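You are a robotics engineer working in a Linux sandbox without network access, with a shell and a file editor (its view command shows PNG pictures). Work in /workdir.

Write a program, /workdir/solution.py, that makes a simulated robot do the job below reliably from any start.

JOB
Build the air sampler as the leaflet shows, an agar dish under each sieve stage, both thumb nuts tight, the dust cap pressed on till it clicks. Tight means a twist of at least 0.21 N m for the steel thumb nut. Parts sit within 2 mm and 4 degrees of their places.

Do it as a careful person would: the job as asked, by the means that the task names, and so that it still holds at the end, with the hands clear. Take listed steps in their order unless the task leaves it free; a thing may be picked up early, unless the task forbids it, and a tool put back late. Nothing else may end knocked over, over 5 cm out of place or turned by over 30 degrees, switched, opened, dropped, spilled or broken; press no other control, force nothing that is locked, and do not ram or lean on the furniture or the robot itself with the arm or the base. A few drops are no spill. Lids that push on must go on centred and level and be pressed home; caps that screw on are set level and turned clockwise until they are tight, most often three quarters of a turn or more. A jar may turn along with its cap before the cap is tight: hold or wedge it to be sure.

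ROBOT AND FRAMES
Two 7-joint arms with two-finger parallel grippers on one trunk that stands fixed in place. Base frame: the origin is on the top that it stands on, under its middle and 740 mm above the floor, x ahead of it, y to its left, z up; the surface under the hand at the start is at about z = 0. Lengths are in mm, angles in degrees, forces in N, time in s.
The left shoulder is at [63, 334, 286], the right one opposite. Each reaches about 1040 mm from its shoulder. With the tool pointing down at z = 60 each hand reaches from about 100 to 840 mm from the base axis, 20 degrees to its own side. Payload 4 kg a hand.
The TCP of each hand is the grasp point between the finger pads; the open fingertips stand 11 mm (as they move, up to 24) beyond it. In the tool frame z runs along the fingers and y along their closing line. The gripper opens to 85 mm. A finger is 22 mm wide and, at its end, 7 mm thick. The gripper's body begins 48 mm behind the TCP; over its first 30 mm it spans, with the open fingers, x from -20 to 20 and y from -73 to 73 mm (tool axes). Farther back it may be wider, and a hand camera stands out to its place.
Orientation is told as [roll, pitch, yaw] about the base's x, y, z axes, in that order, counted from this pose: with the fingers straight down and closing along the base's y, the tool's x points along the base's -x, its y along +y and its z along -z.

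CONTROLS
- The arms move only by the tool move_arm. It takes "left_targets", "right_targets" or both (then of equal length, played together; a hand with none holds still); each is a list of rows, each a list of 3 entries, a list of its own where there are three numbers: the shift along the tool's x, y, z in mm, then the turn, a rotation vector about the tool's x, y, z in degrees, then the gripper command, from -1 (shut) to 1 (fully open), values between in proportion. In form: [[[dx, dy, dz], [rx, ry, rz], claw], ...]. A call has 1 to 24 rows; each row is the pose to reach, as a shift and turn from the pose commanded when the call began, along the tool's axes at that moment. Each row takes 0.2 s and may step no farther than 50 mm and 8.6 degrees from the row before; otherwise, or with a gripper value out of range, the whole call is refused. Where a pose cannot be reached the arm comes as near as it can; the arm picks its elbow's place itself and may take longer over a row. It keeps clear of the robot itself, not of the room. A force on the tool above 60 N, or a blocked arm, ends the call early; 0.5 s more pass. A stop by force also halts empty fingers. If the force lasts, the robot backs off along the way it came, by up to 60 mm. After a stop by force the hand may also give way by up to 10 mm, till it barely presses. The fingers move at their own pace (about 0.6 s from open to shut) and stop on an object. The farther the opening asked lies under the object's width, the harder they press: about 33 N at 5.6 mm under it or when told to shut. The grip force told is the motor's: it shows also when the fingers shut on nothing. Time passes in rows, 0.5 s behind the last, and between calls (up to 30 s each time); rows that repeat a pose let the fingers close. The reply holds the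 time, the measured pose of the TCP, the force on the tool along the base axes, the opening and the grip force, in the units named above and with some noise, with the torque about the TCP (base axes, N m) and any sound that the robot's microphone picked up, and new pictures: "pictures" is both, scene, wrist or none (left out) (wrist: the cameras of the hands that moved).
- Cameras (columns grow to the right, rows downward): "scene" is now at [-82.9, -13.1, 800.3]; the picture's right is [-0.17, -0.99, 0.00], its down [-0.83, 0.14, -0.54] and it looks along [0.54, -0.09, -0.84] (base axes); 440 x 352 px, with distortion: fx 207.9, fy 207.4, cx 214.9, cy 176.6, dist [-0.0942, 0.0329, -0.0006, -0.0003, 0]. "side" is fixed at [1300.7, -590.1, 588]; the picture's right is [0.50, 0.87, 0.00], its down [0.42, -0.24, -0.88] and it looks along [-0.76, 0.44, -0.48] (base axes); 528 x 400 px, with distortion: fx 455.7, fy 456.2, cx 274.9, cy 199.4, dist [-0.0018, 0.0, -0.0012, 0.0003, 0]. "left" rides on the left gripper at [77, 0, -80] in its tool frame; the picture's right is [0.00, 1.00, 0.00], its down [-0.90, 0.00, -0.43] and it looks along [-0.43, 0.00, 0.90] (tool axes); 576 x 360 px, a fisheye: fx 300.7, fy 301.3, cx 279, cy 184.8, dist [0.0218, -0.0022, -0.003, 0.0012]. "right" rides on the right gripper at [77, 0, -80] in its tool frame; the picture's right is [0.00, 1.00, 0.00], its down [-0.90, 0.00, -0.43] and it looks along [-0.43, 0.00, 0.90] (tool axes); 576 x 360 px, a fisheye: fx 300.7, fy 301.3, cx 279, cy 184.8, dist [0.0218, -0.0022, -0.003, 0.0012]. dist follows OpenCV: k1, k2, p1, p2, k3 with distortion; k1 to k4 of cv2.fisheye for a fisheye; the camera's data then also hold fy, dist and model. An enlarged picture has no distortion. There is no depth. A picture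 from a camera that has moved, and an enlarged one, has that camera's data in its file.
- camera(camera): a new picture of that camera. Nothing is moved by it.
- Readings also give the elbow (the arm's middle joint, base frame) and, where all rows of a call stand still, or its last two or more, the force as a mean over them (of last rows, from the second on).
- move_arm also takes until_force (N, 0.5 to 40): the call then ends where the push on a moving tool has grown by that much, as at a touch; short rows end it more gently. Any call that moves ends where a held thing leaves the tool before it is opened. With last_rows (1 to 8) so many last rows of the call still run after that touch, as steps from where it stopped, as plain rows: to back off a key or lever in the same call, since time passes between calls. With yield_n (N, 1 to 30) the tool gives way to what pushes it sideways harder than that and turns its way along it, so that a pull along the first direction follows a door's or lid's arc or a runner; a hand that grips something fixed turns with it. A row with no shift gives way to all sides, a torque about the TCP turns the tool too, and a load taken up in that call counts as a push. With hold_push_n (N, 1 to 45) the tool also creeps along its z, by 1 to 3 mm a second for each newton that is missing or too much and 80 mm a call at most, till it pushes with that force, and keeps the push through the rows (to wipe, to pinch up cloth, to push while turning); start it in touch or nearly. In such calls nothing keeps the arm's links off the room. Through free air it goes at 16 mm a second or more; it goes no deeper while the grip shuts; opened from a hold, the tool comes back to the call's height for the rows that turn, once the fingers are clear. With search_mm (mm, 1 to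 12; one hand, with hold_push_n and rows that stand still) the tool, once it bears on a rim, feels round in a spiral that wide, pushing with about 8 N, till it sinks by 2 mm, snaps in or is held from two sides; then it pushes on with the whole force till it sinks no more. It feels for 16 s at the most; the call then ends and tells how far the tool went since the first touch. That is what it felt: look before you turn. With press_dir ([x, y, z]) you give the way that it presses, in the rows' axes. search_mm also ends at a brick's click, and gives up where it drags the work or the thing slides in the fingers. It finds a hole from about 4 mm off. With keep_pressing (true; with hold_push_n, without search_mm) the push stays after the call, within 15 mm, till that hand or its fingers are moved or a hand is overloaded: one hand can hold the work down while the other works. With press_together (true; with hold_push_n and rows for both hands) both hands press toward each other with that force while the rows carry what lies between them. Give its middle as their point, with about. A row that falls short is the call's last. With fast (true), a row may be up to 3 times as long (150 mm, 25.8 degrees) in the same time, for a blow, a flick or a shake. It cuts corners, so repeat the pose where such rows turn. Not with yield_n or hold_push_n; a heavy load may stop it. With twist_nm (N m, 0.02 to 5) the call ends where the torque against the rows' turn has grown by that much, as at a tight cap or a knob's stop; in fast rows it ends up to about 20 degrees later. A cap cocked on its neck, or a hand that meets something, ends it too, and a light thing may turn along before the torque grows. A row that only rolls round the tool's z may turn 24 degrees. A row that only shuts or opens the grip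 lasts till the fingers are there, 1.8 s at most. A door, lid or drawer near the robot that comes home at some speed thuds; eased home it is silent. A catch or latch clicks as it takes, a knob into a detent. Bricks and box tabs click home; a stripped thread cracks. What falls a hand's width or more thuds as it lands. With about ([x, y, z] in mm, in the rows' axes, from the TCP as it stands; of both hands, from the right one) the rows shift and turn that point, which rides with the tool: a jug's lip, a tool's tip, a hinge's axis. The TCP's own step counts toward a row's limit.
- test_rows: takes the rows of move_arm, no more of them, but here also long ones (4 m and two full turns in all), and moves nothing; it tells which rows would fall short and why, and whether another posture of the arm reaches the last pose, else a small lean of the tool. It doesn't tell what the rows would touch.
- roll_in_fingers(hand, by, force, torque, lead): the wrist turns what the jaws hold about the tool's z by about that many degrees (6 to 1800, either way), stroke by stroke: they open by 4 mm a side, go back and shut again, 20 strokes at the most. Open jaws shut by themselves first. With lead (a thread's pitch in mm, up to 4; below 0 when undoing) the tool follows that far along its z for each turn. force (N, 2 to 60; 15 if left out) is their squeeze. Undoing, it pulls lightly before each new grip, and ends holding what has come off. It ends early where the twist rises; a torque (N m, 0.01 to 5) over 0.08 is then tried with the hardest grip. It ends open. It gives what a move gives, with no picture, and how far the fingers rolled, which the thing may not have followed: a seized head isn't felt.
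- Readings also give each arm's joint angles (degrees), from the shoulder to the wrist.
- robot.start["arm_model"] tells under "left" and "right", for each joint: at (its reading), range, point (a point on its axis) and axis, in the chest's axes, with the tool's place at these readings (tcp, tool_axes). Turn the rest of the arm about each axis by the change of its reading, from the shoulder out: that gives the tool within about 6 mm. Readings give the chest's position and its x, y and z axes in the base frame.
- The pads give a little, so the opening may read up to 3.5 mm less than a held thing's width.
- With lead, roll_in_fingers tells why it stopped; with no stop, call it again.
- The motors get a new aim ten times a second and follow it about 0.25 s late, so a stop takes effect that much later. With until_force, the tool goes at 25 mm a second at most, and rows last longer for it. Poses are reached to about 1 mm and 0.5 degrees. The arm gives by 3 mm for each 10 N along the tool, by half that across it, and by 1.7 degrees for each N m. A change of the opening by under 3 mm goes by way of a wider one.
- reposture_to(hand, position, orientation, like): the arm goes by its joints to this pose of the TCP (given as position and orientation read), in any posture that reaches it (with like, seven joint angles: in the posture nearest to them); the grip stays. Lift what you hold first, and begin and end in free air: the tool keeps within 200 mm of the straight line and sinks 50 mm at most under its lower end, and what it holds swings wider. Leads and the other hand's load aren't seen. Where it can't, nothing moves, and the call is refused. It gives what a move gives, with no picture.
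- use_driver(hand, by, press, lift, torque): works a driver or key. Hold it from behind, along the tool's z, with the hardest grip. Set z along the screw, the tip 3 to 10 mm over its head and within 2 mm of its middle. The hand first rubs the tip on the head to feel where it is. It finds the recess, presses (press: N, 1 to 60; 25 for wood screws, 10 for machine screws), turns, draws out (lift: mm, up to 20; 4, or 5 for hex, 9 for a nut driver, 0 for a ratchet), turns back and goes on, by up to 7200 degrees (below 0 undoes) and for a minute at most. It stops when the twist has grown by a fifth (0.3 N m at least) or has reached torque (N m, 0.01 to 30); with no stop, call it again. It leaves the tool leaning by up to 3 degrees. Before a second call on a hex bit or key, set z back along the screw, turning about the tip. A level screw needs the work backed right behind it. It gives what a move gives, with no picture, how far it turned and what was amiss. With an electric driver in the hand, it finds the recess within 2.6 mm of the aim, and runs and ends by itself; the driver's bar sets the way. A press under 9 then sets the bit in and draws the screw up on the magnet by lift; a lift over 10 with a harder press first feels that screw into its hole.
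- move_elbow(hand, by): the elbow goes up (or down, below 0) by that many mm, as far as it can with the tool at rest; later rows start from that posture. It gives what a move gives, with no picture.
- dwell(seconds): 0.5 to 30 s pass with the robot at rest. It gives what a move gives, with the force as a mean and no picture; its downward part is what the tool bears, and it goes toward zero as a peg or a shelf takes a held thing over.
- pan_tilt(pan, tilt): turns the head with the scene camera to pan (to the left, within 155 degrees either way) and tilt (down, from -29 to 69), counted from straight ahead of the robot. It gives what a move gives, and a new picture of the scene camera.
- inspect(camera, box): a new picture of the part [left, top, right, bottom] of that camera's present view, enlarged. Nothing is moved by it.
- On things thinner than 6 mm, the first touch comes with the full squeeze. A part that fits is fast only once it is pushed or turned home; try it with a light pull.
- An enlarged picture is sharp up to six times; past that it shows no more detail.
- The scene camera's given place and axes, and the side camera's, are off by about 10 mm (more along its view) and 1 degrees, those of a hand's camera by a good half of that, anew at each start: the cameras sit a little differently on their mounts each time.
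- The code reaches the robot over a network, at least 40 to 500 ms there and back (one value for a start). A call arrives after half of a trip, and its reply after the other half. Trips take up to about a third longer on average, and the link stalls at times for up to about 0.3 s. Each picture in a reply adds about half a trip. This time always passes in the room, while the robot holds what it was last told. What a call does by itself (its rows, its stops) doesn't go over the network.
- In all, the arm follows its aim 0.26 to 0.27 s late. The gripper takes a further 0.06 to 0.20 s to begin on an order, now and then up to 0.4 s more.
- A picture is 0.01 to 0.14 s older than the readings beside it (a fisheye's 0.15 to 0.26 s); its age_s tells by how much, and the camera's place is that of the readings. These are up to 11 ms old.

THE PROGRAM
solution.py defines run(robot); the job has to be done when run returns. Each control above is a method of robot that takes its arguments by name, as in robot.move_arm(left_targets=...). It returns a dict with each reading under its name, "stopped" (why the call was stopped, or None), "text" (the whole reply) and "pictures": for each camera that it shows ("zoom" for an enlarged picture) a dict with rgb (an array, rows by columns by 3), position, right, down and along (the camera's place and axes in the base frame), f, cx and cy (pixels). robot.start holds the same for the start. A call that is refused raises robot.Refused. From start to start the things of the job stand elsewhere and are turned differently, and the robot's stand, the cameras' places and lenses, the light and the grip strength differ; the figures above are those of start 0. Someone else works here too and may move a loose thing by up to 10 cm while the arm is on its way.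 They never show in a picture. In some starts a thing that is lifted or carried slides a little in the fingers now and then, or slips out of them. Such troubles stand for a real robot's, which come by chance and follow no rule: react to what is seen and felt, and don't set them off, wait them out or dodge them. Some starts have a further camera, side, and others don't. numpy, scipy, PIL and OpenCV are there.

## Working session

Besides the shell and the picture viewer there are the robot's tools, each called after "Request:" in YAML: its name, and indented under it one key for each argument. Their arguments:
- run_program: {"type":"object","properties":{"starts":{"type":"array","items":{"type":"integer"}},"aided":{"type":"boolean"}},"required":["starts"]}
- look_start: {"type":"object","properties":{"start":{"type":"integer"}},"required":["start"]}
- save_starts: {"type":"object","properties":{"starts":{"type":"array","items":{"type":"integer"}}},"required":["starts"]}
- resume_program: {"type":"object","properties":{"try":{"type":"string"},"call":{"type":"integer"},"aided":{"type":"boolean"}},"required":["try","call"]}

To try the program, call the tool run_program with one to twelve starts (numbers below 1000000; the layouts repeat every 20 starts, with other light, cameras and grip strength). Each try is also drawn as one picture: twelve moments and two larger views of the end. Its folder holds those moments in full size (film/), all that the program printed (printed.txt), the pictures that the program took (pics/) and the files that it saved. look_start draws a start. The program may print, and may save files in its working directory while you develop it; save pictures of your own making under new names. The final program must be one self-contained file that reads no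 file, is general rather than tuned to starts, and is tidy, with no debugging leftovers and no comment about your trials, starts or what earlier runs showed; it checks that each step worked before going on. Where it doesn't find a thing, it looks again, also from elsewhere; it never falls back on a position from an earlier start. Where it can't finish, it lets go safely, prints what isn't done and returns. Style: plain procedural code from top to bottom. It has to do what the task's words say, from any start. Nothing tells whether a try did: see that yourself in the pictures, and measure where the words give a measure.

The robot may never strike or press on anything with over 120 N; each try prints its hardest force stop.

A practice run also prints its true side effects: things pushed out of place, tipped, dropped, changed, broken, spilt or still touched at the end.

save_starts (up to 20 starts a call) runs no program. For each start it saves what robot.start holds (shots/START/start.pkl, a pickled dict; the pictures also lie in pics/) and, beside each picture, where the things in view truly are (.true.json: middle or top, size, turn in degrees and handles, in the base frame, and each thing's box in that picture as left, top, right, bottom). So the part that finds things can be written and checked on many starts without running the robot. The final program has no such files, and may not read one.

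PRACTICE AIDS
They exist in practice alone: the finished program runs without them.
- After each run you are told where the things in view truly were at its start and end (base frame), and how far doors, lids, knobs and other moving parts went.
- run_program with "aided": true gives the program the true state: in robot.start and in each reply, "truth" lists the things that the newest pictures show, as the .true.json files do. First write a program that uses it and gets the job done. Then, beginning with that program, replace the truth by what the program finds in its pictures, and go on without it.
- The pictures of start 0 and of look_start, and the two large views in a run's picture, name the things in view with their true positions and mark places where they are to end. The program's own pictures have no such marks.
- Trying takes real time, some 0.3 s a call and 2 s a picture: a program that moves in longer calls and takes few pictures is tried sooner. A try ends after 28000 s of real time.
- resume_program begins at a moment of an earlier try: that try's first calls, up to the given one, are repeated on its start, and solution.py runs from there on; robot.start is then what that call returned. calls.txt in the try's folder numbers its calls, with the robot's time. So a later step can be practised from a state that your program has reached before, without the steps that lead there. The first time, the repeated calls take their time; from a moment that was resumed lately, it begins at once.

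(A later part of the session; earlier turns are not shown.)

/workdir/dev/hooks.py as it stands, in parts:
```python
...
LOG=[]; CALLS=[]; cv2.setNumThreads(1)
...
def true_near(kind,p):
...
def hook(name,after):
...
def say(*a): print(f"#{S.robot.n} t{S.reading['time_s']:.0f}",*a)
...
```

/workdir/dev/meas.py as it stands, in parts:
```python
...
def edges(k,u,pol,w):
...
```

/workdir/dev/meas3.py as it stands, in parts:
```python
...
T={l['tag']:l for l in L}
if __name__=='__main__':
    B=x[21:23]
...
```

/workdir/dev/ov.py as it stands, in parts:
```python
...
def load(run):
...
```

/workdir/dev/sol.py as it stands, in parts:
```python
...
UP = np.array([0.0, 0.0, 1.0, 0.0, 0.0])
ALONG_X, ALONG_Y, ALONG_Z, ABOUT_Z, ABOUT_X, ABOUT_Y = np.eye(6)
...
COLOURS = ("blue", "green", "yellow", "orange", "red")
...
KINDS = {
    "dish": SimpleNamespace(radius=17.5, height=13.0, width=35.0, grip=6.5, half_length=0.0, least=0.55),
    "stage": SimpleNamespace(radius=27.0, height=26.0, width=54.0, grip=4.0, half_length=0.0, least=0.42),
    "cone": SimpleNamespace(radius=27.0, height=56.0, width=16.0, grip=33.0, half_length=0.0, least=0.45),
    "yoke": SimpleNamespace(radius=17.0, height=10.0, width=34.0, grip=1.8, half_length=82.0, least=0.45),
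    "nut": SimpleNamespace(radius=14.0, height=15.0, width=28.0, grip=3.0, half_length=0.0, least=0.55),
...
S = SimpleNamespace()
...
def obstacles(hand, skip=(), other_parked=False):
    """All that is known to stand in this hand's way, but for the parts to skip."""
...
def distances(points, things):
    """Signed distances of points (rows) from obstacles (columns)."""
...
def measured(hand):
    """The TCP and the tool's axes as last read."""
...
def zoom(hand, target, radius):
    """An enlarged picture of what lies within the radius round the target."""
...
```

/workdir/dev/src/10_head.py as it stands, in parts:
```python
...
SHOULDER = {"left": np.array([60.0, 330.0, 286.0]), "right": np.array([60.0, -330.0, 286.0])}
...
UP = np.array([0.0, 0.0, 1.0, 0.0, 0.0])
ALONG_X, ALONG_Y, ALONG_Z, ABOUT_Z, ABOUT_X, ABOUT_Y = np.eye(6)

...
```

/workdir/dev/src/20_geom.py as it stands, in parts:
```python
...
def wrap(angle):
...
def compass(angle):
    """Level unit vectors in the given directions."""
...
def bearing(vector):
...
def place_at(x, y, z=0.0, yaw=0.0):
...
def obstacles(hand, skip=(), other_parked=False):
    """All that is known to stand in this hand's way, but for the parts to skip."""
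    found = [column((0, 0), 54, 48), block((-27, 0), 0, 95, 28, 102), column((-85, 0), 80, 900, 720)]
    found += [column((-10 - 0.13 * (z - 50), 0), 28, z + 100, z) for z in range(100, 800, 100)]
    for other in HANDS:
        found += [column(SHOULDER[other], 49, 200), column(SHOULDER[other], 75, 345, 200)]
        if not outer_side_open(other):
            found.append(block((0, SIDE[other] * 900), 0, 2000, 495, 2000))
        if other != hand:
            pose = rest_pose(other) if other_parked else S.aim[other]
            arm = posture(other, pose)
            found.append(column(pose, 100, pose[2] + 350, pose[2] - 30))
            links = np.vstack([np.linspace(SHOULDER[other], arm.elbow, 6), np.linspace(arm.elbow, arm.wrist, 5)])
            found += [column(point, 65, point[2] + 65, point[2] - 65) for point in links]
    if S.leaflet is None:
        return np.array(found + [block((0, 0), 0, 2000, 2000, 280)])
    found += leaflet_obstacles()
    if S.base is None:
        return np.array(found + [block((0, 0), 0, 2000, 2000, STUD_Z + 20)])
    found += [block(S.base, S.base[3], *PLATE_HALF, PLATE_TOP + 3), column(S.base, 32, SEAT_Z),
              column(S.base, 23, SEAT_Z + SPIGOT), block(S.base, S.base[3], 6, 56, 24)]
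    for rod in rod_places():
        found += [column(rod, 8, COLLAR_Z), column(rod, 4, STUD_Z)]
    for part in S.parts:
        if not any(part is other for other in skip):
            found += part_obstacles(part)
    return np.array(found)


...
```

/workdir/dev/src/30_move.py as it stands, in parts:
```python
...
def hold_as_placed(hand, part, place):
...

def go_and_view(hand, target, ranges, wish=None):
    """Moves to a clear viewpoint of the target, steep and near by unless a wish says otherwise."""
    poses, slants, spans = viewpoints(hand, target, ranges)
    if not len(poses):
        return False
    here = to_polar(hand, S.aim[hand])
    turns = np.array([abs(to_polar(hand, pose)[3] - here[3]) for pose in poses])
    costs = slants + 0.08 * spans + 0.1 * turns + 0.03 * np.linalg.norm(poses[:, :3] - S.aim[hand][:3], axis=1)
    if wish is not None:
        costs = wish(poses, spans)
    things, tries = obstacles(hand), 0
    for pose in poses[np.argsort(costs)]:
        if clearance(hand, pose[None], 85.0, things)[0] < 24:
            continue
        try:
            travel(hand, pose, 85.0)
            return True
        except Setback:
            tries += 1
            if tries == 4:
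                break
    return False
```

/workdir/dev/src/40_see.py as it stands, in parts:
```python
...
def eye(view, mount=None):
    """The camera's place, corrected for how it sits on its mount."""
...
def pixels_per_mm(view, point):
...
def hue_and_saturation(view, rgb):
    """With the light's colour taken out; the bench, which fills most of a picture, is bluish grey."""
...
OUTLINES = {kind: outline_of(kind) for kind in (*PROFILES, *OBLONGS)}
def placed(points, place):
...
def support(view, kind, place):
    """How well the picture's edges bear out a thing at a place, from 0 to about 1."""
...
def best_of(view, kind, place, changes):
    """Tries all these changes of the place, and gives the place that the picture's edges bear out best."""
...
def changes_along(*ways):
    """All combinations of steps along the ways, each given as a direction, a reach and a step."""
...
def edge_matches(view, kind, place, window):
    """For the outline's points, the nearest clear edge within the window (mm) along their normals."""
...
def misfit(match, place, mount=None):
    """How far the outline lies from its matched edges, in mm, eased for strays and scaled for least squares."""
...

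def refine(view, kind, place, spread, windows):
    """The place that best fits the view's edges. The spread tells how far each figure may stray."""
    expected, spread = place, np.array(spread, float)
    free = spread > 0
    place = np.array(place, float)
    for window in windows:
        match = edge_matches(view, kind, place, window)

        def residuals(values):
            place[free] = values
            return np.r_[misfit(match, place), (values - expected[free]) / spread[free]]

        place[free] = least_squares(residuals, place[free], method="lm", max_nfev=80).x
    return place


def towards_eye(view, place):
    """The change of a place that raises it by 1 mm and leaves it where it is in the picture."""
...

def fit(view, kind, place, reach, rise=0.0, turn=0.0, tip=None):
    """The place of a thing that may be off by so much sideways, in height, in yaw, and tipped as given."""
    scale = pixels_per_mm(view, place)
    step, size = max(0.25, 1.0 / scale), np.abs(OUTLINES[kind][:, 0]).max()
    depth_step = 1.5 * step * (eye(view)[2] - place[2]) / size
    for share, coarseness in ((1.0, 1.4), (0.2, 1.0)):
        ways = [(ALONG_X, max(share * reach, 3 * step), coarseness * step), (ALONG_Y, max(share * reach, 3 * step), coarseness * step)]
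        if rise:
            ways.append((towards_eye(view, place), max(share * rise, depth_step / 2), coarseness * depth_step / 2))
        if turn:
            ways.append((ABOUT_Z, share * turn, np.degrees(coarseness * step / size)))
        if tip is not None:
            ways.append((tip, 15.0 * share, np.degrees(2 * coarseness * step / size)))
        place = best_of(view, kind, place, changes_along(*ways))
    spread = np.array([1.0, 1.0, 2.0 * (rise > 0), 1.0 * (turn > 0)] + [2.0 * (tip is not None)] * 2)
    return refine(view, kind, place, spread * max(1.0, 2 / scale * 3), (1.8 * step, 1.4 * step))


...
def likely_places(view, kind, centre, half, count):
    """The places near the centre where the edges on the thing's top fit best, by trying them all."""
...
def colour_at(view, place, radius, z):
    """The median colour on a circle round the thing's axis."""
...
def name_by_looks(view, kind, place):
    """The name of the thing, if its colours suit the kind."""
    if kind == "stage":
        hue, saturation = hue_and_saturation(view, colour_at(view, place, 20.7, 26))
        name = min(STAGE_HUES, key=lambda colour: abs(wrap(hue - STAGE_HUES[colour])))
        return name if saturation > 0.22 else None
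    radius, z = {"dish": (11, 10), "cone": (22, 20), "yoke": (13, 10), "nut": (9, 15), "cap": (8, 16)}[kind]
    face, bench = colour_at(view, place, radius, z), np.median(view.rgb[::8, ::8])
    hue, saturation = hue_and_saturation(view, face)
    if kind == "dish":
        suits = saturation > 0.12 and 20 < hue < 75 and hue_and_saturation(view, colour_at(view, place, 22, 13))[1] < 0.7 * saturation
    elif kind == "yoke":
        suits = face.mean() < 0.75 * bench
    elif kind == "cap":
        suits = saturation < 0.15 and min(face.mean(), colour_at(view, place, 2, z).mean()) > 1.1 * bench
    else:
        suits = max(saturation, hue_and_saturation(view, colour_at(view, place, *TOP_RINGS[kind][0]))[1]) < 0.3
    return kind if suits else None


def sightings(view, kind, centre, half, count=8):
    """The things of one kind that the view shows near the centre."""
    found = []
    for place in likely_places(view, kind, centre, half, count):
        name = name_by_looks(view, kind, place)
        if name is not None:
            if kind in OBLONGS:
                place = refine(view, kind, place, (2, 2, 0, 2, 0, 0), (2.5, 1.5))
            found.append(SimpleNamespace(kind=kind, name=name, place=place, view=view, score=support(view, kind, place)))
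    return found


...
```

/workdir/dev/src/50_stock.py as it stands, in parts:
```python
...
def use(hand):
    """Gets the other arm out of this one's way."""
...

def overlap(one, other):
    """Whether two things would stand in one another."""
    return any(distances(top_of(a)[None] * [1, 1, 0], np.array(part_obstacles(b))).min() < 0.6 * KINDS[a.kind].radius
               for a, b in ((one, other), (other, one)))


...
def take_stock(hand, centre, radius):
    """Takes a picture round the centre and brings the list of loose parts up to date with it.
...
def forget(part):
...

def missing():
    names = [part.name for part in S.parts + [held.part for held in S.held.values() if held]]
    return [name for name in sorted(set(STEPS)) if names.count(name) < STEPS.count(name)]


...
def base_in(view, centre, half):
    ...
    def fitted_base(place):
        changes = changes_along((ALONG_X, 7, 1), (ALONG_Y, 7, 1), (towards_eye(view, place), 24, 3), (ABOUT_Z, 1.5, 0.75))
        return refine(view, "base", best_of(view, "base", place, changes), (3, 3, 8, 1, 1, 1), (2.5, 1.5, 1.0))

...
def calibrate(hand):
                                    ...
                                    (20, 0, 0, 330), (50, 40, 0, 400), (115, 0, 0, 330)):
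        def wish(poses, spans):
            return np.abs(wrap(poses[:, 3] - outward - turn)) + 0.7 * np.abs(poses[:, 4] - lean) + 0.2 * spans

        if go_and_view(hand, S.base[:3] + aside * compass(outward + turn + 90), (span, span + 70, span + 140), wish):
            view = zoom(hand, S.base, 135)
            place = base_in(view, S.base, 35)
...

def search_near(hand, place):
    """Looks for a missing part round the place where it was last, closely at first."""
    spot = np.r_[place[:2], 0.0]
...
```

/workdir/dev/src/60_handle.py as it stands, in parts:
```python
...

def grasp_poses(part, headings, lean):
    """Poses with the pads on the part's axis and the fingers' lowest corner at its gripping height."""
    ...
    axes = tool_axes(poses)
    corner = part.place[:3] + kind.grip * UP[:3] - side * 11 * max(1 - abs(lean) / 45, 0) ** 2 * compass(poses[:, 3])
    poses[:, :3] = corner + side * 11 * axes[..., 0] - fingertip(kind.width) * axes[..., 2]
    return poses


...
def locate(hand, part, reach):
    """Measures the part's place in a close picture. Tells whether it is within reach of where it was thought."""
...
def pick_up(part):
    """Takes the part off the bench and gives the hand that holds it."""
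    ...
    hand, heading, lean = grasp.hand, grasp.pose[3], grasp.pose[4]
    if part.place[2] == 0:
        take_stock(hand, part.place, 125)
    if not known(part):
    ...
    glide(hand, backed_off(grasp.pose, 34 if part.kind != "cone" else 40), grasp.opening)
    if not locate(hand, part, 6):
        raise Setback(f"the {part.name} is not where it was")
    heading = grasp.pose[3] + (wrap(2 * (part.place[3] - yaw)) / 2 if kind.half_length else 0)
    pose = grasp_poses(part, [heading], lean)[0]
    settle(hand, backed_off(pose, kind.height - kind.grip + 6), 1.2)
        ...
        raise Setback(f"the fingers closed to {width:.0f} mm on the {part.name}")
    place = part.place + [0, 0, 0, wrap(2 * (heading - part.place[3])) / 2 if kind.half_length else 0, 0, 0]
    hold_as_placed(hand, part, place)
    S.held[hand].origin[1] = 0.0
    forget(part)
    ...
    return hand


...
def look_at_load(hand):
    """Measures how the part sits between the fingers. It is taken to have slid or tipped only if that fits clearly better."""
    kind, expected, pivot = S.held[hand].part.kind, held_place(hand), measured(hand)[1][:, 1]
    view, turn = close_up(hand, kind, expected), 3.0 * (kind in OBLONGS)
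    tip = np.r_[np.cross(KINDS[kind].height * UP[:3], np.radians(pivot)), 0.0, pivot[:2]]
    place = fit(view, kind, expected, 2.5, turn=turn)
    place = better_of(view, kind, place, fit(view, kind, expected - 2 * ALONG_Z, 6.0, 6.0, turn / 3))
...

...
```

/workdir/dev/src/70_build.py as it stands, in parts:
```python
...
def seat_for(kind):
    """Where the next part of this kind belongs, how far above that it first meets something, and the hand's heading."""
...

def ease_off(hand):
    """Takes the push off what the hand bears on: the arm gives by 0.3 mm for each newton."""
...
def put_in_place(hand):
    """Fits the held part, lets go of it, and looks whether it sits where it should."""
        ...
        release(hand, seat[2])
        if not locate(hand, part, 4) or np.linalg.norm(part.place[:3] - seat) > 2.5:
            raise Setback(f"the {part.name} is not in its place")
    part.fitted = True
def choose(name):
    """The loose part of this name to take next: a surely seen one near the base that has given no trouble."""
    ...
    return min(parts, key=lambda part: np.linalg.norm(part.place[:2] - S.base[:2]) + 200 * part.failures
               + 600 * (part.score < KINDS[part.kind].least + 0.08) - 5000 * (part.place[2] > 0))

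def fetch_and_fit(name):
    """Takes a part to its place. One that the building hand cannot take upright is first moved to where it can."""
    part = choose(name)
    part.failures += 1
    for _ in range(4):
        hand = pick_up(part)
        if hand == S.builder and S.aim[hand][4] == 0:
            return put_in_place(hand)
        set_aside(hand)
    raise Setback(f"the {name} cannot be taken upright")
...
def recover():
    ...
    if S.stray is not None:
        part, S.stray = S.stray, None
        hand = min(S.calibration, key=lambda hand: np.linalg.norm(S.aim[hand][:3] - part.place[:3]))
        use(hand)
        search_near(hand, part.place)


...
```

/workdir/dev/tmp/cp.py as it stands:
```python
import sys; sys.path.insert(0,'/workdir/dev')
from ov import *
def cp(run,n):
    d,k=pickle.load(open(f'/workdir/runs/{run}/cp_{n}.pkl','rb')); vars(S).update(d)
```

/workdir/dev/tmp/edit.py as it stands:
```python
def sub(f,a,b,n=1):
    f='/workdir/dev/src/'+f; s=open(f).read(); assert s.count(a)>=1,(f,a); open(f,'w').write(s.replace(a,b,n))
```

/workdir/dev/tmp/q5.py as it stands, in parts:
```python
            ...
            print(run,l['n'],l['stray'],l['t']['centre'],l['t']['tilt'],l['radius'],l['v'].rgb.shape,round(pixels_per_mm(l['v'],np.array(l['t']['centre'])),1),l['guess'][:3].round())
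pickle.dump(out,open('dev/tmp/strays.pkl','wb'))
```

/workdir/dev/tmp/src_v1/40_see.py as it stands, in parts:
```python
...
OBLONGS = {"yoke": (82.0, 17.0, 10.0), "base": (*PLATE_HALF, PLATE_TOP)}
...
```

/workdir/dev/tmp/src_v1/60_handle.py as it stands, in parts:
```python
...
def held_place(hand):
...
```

```bash
cd /workdir/dev; python3 - <<'E'
import sys; sys.path.insert(0,'tmp')
from edit import sub
sub('40_see.py','''def refine(view, kind, place, spread, windows):
    """The place that best fits the view's edges. The spread tells how far each figure may stray."""''','''def refine(views, kind, place, spread, windows):
    """The place that best fits the edges in the views. The spread tells how far each figure may stray."""''')
sub('40_see.py','''        match = edge_matches(view, kind, place, window)

        def residuals(values):
            place[free] = values
            return np.r_[misfit(match, place), (values - expected[free]) / spread[free]]
''','''        matches = [edge_matches(view, kind, place, window) for view in views]

        def residuals(values):
            place[free] = values
            return np.concatenate([misfit(match, place) for match in matches] + [(values - expected[free]) / spread[free]])
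''')
sub('40_see.py','''def fit(view, kind, place, reach,''','''def tipping(kind, axis):
    """The change of a place that tips it by one degree about a level axis through its top."""
    return np.r_[np.cross(KINDS[kind].height * UP[:3], np.radians(axis)), 0.0, axis[:2]]


def fit(view, kind, place, reach,''')
sub('40_see.py','''    return refine(view, kind, place, spread * max(1.0, 2 / scale * 3), (1.8 * step, 1.4 * step))
''','''    return refine([view], kind, place, spread * max(1.0, 6 / scale), (1.8 * step, 1.4 * step))


def fit_freely(view, other, kind, place):
    """The place of a thing that may be tipped any way: the other view tells how far it is from the first."""
    step, size = max(0.4, 1.0 / pixels_per_mm(view, place)), np.abs(OUTLINES[kind][:, 0]).max()
    spread = (2, 2, 4, 2.0 * (kind in OBLONGS), 5, 5)
    for reach, rise, tip in ((1.6, 16, 16), (0.8, 4, 6)):
        sideways = [(ALONG_X, reach, step), (ALONG_Y, reach, step)]
        tips = [(tipping(kind, axis), tip, np.degrees(1.5 * reach / size)) for axis in np.eye(3)[:2]]
        place = best_of(view, kind, place, changes_along(*sideways, *tips))
        place = best_of(other, kind, place, changes_along(*sideways, (towards_eye(view, place), rise, 1.0)))
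        place = refine([view, other], kind, place, spread, (3 * step, 1.5 * step))
    return place
''')
sub('40_see.py','place = refine(view, kind, place, (2, 2, 0, 2, 0, 0)','place = refine([view], kind, place, (2, 2, 0, 2, 0, 0)')
sub('40_see.py','''        suits = saturation > 0.12 and 20 < hue < 75 and hue_and_saturation(view, colour_at(view, place, 22, 13))[1] < 0.7 * saturation
''','''        rimmed = place[2] == 0 and hue_and_saturation(view, colour_at(view, place, 22, 13))[1] > 0.7 * saturation
        suits = saturation > 0.12 and 20 < hue < 75 and not rimmed
''')
sub('50_stock.py','return refine(view, "base"','return refine([view], "base"')
sub('60_handle.py','''    kind, expected, pivot = S.held[hand].part.kind, held_place(hand), measured(hand)[1][:, 1]
''','''    kind, expected = S.held[hand].part.kind, held_place(hand)
''')
sub('60_handle.py','''    tip = np.r_[np.cross(KINDS[kind].height * UP[:3], np.radians(pivot)), 0.0, pivot[:2]]
''','''    tip = tipping(kind, measured(hand)[1][:, 1])
''')
open('src/50_stock.py','a').write('')
sub('50_stock.py','''def search_near(hand, place):''','''def fallen_in(views, part, reach):
    """The place of a fallen part in two views: at any height below where it was last, upright or a little tipped."""
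    kind, things = KINDS[part.kind], obstacles(views[0].camera)
    twins = [other.place for other in S.parts if other.name == part.name]

    def plausible(view, place):
        under, top = distances(np.array([place[:3], placed(kind.height * UP[:3], place)]), things).min(1)
        borne = min(place[2], under - max(kind.radius, kind.half_length)) < 6
        new = all(np.linalg.norm(place[:3] - twin[:3]) > 18 for twin in twins)
        return borne and top > -2 and place[2] > -4 and new and name_by_looks(view, part.kind, place) == part.name

    places = []
    for view, other in (views, views[::-1]):
        claims = [place for z in np.arange(0.1, part.place[2] + 8, 8)
                  for place in likely_places(view, part.kind, np.r_[part.place[:2], z], reach, 3) if plausible(view, place)]
        claims.sort(key=lambda place: -support(view, part.kind, place))
        places += [fit_freely(view, other, part.kind, place) for place in claims[:4]]
    scores = [plausible(views[0], place) * np.mean([support(view, part.kind, place) for view in views]) for place in places]
    return places[np.argmax(scores)] if max(scores, default=0) > kind.least + 0.05 else None


def search_near(hand, place):''')
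E
./build.sh t_5.py; cat > tmp/q6.py <<'E'
from cp import *
from multiprocessing import Pool
cv2.setNumThreads(1)
D=pickle.load(open('dev/tmp/strays.pkl','rb'))
P=[(a,b) for a,b in zip(D,D[1:]) if a['t']['centre']==b['t']['centre'] and a['run']==b['run'] and a['radius']==(150 if a['stray']=='yoke' else 70) and b['radius']==70]
def job(i):
    l,m=P[i]; vars(S).update(l['S']); S.parts=l['parts']; v=l['v']; S.mount[v.camera]=l['mount']
    name=l['stray']; kind='stage' if name in COLOURS else name; c=np.array(l['t']['centre']); rng=np.random.default_rng(i)
    part=SimpleNamespace(kind=kind,name=name,place=np.r_[c[:2]+rng.uniform(-20,20,2),min(l['guess'][2],c[2]+30),0,0,0])
    t=time.process_time(); p=fallen_in([v,m['v']],part,60); t=time.process_time()-t
    f=lambda p:f"{(placed(KINDS[kind].height/2*UP[:3],p)-c).round().astype(int)} t{np.hypot(*p[4:]):.0f} s{support(v,kind,p):.2f} {support(m['v'],kind,p):.2f}"
    return f"{i} {l['run'][9:]} {name} tilt{l['t']['tilt']} z{c[2]} {t:.0f}s: "+(f(p) if p is not None else 'None')
if __name__=='__main__':
    for r in Pool(2).map(job,range(len(P))): print(r.replace('  ',' '))
E
cd tmp; time python3 q6.py
```

```text
1632 dev/sol.py
0 27 blue tilt0 z43.0 13s: [ 0 -1 0] t1 s0.76 0.75
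1 27 orange tilt0 z106.0 15s: [ 0 -1 0] t1 s0.71 0.75
2 27 dish tilt0 z121.0 8s: [0 0 0] t0 s0.84 0.85
3 27 red tilt12 z129.0 15s: [ 0 -1 0] t12 s0.64 0.75
4 29 blue tilt10 z45.0 13s: [-1 0 0] t10 s0.67 0.76
5 29 dish tilt0 z84.0 7s: [-1 0 0] t0 s0.78 0.80
6 29 yellow tilt0 z85.0 15s: [-1 0 0] t1 s0.72 0.79
7 29 dish tilt0 z113.0 9s: None
8 29 cone tilt0 z126.0 12s: [ 0 -1 0] t0 s0.64 0.66
9 30 dish tilt0 z58.0 8s: [ 1 -1 0] t0 s0.85 0.85
10 30 dish tilt0 z58.0 8s: [ 0 -1 0] t0 s0.85 0.85
11 30 green tilt0 z64.0 13s: [ 1 -1 0] t1 s0.69 0.72
12 30 dish tilt14 z10.0 6s: [ 0 -1 0] t13 s0.79 0.84
13 30 yellow tilt6 z66.0 15s: [ 0 -1 0] t6 s0.80 0.76
14 30 dish tilt0 z71.0 6s: None
15 32 dish tilt11 z40.0 7s: [0 0 0] t11 s0.76 0.82
16 32 dish tilt0 z58.0 8s: [ 0 0 -1] t0 s0.83 0.82
17 32 orange tilt18 z21.0 10s: [ 0 -1 0] t18 s0.68 0.80
18 32 yoke tilt13 z20.0 33s: None
19 32 nut tilt0 z191.0 9s: [ 0 -1 0] t2 s0.70 0.63
20 33 dish tilt0 z37.0 7s: [0 0 1] t0 s0.74 0.76
21 33 dish tilt0 z37.0 6s: [0 0 0] t0 s0.75 0.77
22 33 yellow tilt0 z21.0 9s: [0 0 0] t0 s0.81 0.78
23 33 orange tilt0 z64.0 12s: [0 0 0] t0 s0.75 0.72
24 33 red tilt0 z64.0 14s: [0 0 1] t0 s0.72 0.71
25 33 red tilt11 z66.0 14s: [0 0 0] t11 s0.68 0.75
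real	2m32.950s
user	4m49.933s
sys	0m6.876s
```

```bash
cd /workdir/dev; python3 - <<'E'
import sys; sys.path.insert(0,'tmp')
from edit import sub
sub('20_geom.py','''    for part in S.parts:
        if not any(part is other for other in skip):''','''    for part in S.parts + [S.stray]:
        if part is not None and not any(part is other for other in skip):''')
sub('30_move.py','''def go_and_view(hand, target, ranges, wish=None):
    """Moves to a clear viewpoint of the target, steep and near by unless a wish says otherwise."""''','''def go_and_view(hand, target, ranges, heading=None, lean=0.0):
    """Moves to a clear viewpoint of the target: a steep one near by, or the nearest to a heading and lean."""''')
sub('30_move.py','''    if wish is not None:
        costs = wish(poses, spans)
''','''    if heading is not None:
        costs = np.abs(wrap(poses[:, 3] - heading)) + 0.7 * np.abs(poses[:, 4] - lean) + 0.2 * spans
''')
sub('50_stock.py','''        def wish(poses, spans):
            return np.abs(wrap(poses[:, 3] - outward - turn)) + 0.7 * np.abs(poses[:, 4] - lean) + 0.2 * spans

        if go_and_view(hand, S.base[:3] + aside * compass(outward + turn + 90), (span, span + 70, span + 140), wish):
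''','''        target = S.base[:3] + aside * compass(outward + turn + 90)
        if go_and_view(hand, target, (span, span + 70, span + 140), outward + turn, lean):
''')
sub('50_stock.py','''obstacles(views[0].camera)
''','''obstacles(views[0].camera, [part])
''')
s=open('src/50_stock.py').read()
a=s.index('def search_near(hand, place):')
tail=s[a:]; s=s[:a]
b=s.index('def fallen_in(')
s=s[:b]+tail.rstrip()+'\n\n\n'+s[b:]+'''def find_stray():
    """Looks from two sides for the part that has fallen: right under where it was, lower down, then farther afield."""
    part = S.stray
    hand = min(S.calibration, key=lambda hand: np.linalg.norm(S.aim[hand][:3] - part.place[:3]))
    outward, size = bearing(part.place[:3] - SHOULDER[hand]), max(KINDS[part.kind].half_length, 30.0)
    use(hand)
    for z in sorted({max(part.place[2] - 25, 0.0), 0.0}, reverse=True):
        spot = np.r_[part.place[:2], z]
        views = [zoom(hand, spot, 70 + size) for turn in (-65, 65)
                 if go_and_view(hand, spot, (240, 290, 350), outward + turn)]
        place = fallen_in(views, part, 80.0) if len(views) == 2 else None
        if place is not None:
            flat = place[2] < 2.5 and np.hypot(*place[4:]) < 4
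            part.place, S.stray = place_at(*place[:2], yaw=place[3]) if flat else place + 0.1 * ALONG_Z, None
            S.parts.append(part)
            return
    S.stray = None
    search_near(hand, part.place)


def give_up_for_stray(part):
    forget(part)
    S.stray = part


'''
open('src/50_stock.py','w').write(s)
sub('50_stock.py','''def give_up_for_stray(part):
    forget(part)
    S.stray = part


''','')
sub('50_stock.py','''def missing():''','''def lose_track(part):
    """Has the next recovery look for the part round where it was last."""
    forget(part)
    S.stray = part


def missing():''')
sub('50_stock.py','''place_at(*place[:2], yaw=place[3]) if flat else place + 0.1 * ALONG_Z, None''','''place_at(*place[:2], yaw=place[3]) if flat else place, None''')
sub('60_handle.py','''def grasp_poses(part, headings, lean):''','''def foot_of(part):
    """Where the part would stand if it were set upright about the height at which the pads take it."""
    taken = (KINDS[part.kind].grip + 6) * UP[:3]
    return placed(taken, part.place) - taken


def grasp_poses(part, headings, lean):''')
sub('60_handle.py','corner = part.place[:3] + kind.grip','corner = foot_of(part) + kind.grip')
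sub('60_handle.py','''    if part.place[2] == 0:
        take_stock(hand, part.place, 125)''','''    if on_bench(part):
        take_stock(hand, part.place, 125)''')
sub('60_handle.py','''    if not locate(hand, part, 6):
        raise''','''    if not locate(hand, part, 6):
        if not on_bench(part):
            lose_track(part)
        raise''')
sub('60_handle.py','''    place = part.place + [0, 0, 0, wrap(2 * (heading - part.place[3])) / 2 if kind.half_length else 0, 0, 0]
    hold_as_placed(hand, part, place)
''','''    hold_as_placed(hand, part, place_at(*foot_of(part), heading))
''')
sub('50_stock.py','''def overlap(one, other):''','''def on_bench(part):
    return part.place[2] == 0


def overlap(one, other):''')
sub('70_build.py','''def ease_off(hand):''','''def in_place(part):
    """Whether the part sits level in its place; a nut or the cap need only rest there, to be turned or pressed home."""
    kind, (seat, entry, heading) = KINDS[part.kind], seat_for(part.kind)
    above = part.place[2] - seat[2] - (entry if part.kind in ("nut", "cap") else 0)
    askew = abs(wrap(2 * (part.place[3] - heading))) / 2 if kind.half_length else 0
    return (np.linalg.norm(part.place[:2] - seat[:2]) < 2.5 and part.place[2] > seat[2] - 2.5 and above < 1.5
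            and askew < 4 and kind.radius * np.radians(np.hypot(*part.place[4:])) < 1.3)


def ease_off(hand):''')
sub('70_build.py','''        if not locate(hand, part, 4) or np.linalg.norm(part.place[:3] - seat) > 2.5:
            raise''','''        if not (locate(hand, part, 4) and in_place(part)):
            lose_track(part)
            raise''')
sub('70_build.py','- 5000 * (part.place[2] > 0))','+ 5000 * on_bench(part))')
sub('70_build.py','''    """Takes a part to its place. One that the building hand cannot take upright is first moved to where it can."""
    part = choose(name)
    part.failures += 1
    for _ in range(4):
        hand = pick_up(part)
        if hand == S.builder and S.aim[hand][4] == 0:
            return put_in_place(hand)
''','''    """Takes a part to its place. One that the building hand cannot take squarely is first put where it can."""
    part = choose(name)
    part.failures += 1
    if in_place(part):
        part.fitted = True
        return
    for _ in range(4):
        level = on_bench(part)
        hand = pick_up(part)
        if level and hand == S.builder and S.aim[hand][4] == 0:
            put_in_place(hand)
            return
''')
sub('70_build.py','''        part, S.stray = S.stray, None
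        hand = min(S.calibration, key=lambda hand: np.linalg.norm(S.aim[hand][:3] - part.place[:3]))
        use(hand)
        search_near(hand, part.place)
''','''        find_stray()
''')
sub('10_head.py','ALONG_X, ALONG_Y, ALONG_Z, ABOUT_Z, ABOUT_X, ABOUT_Y = np.eye(6)','ALONG_X, ALONG_Y, ALONG_Z, ABOUT_Z = np.eye(6)[:4]')
E
cat >> hooks.py <<'E'
def _fallen(o,views,part,reach):
    LOG[-1].update(kind=part.kind,place=o); say('FALLEN',part.name,'guess',part.place[:3].round(),'found',o,'true-',None if o is None else true_near(part.name,o))
hook('fallen_in',_fallen)
E
./build.sh t_5.py; python3 tmp/names.py; sed -n '/^def find_stray/,$p' src/50_stock.py
```

```text
1679 dev/sol.py
undefined set()
unused {'run'}
def find_stray():
    """Looks from two sides for the part that has fallen: right under where it was, lower down, then farther afield."""
    part = S.stray
    hand = min(S.calibration, key=lambda hand: np.linalg.norm(S.aim[hand][:3] - part.place[:3]))
    outward, size = bearing(part.place[:3] - SHOULDER[hand]), max(KINDS[part.kind].half_length, 30.0)
    use(hand)
    for z in sorted({max(part.place[2] - 25, 0.0), 0.0}, reverse=True):
        spot = np.r_[part.place[:2], z]
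        views = [zoom(hand, spot, 70 + size) for turn in (-65, 65)
                 if go_and_view(hand, spot, (240, 290, 350), outward + turn)]
        place = fallen_in(views, part, 80.0) if len(views) == 2 else None
        if place is not None:
            flat = place[2] < 2.5 and np.hypot(*place[4:]) < 4
            part.place, S.stray = place_at(*place[:2], yaw=place[3]) if flat else place, None
            S.parts.append(part)
            return
    S.stray = None
    search_near(hand, part.place)
```

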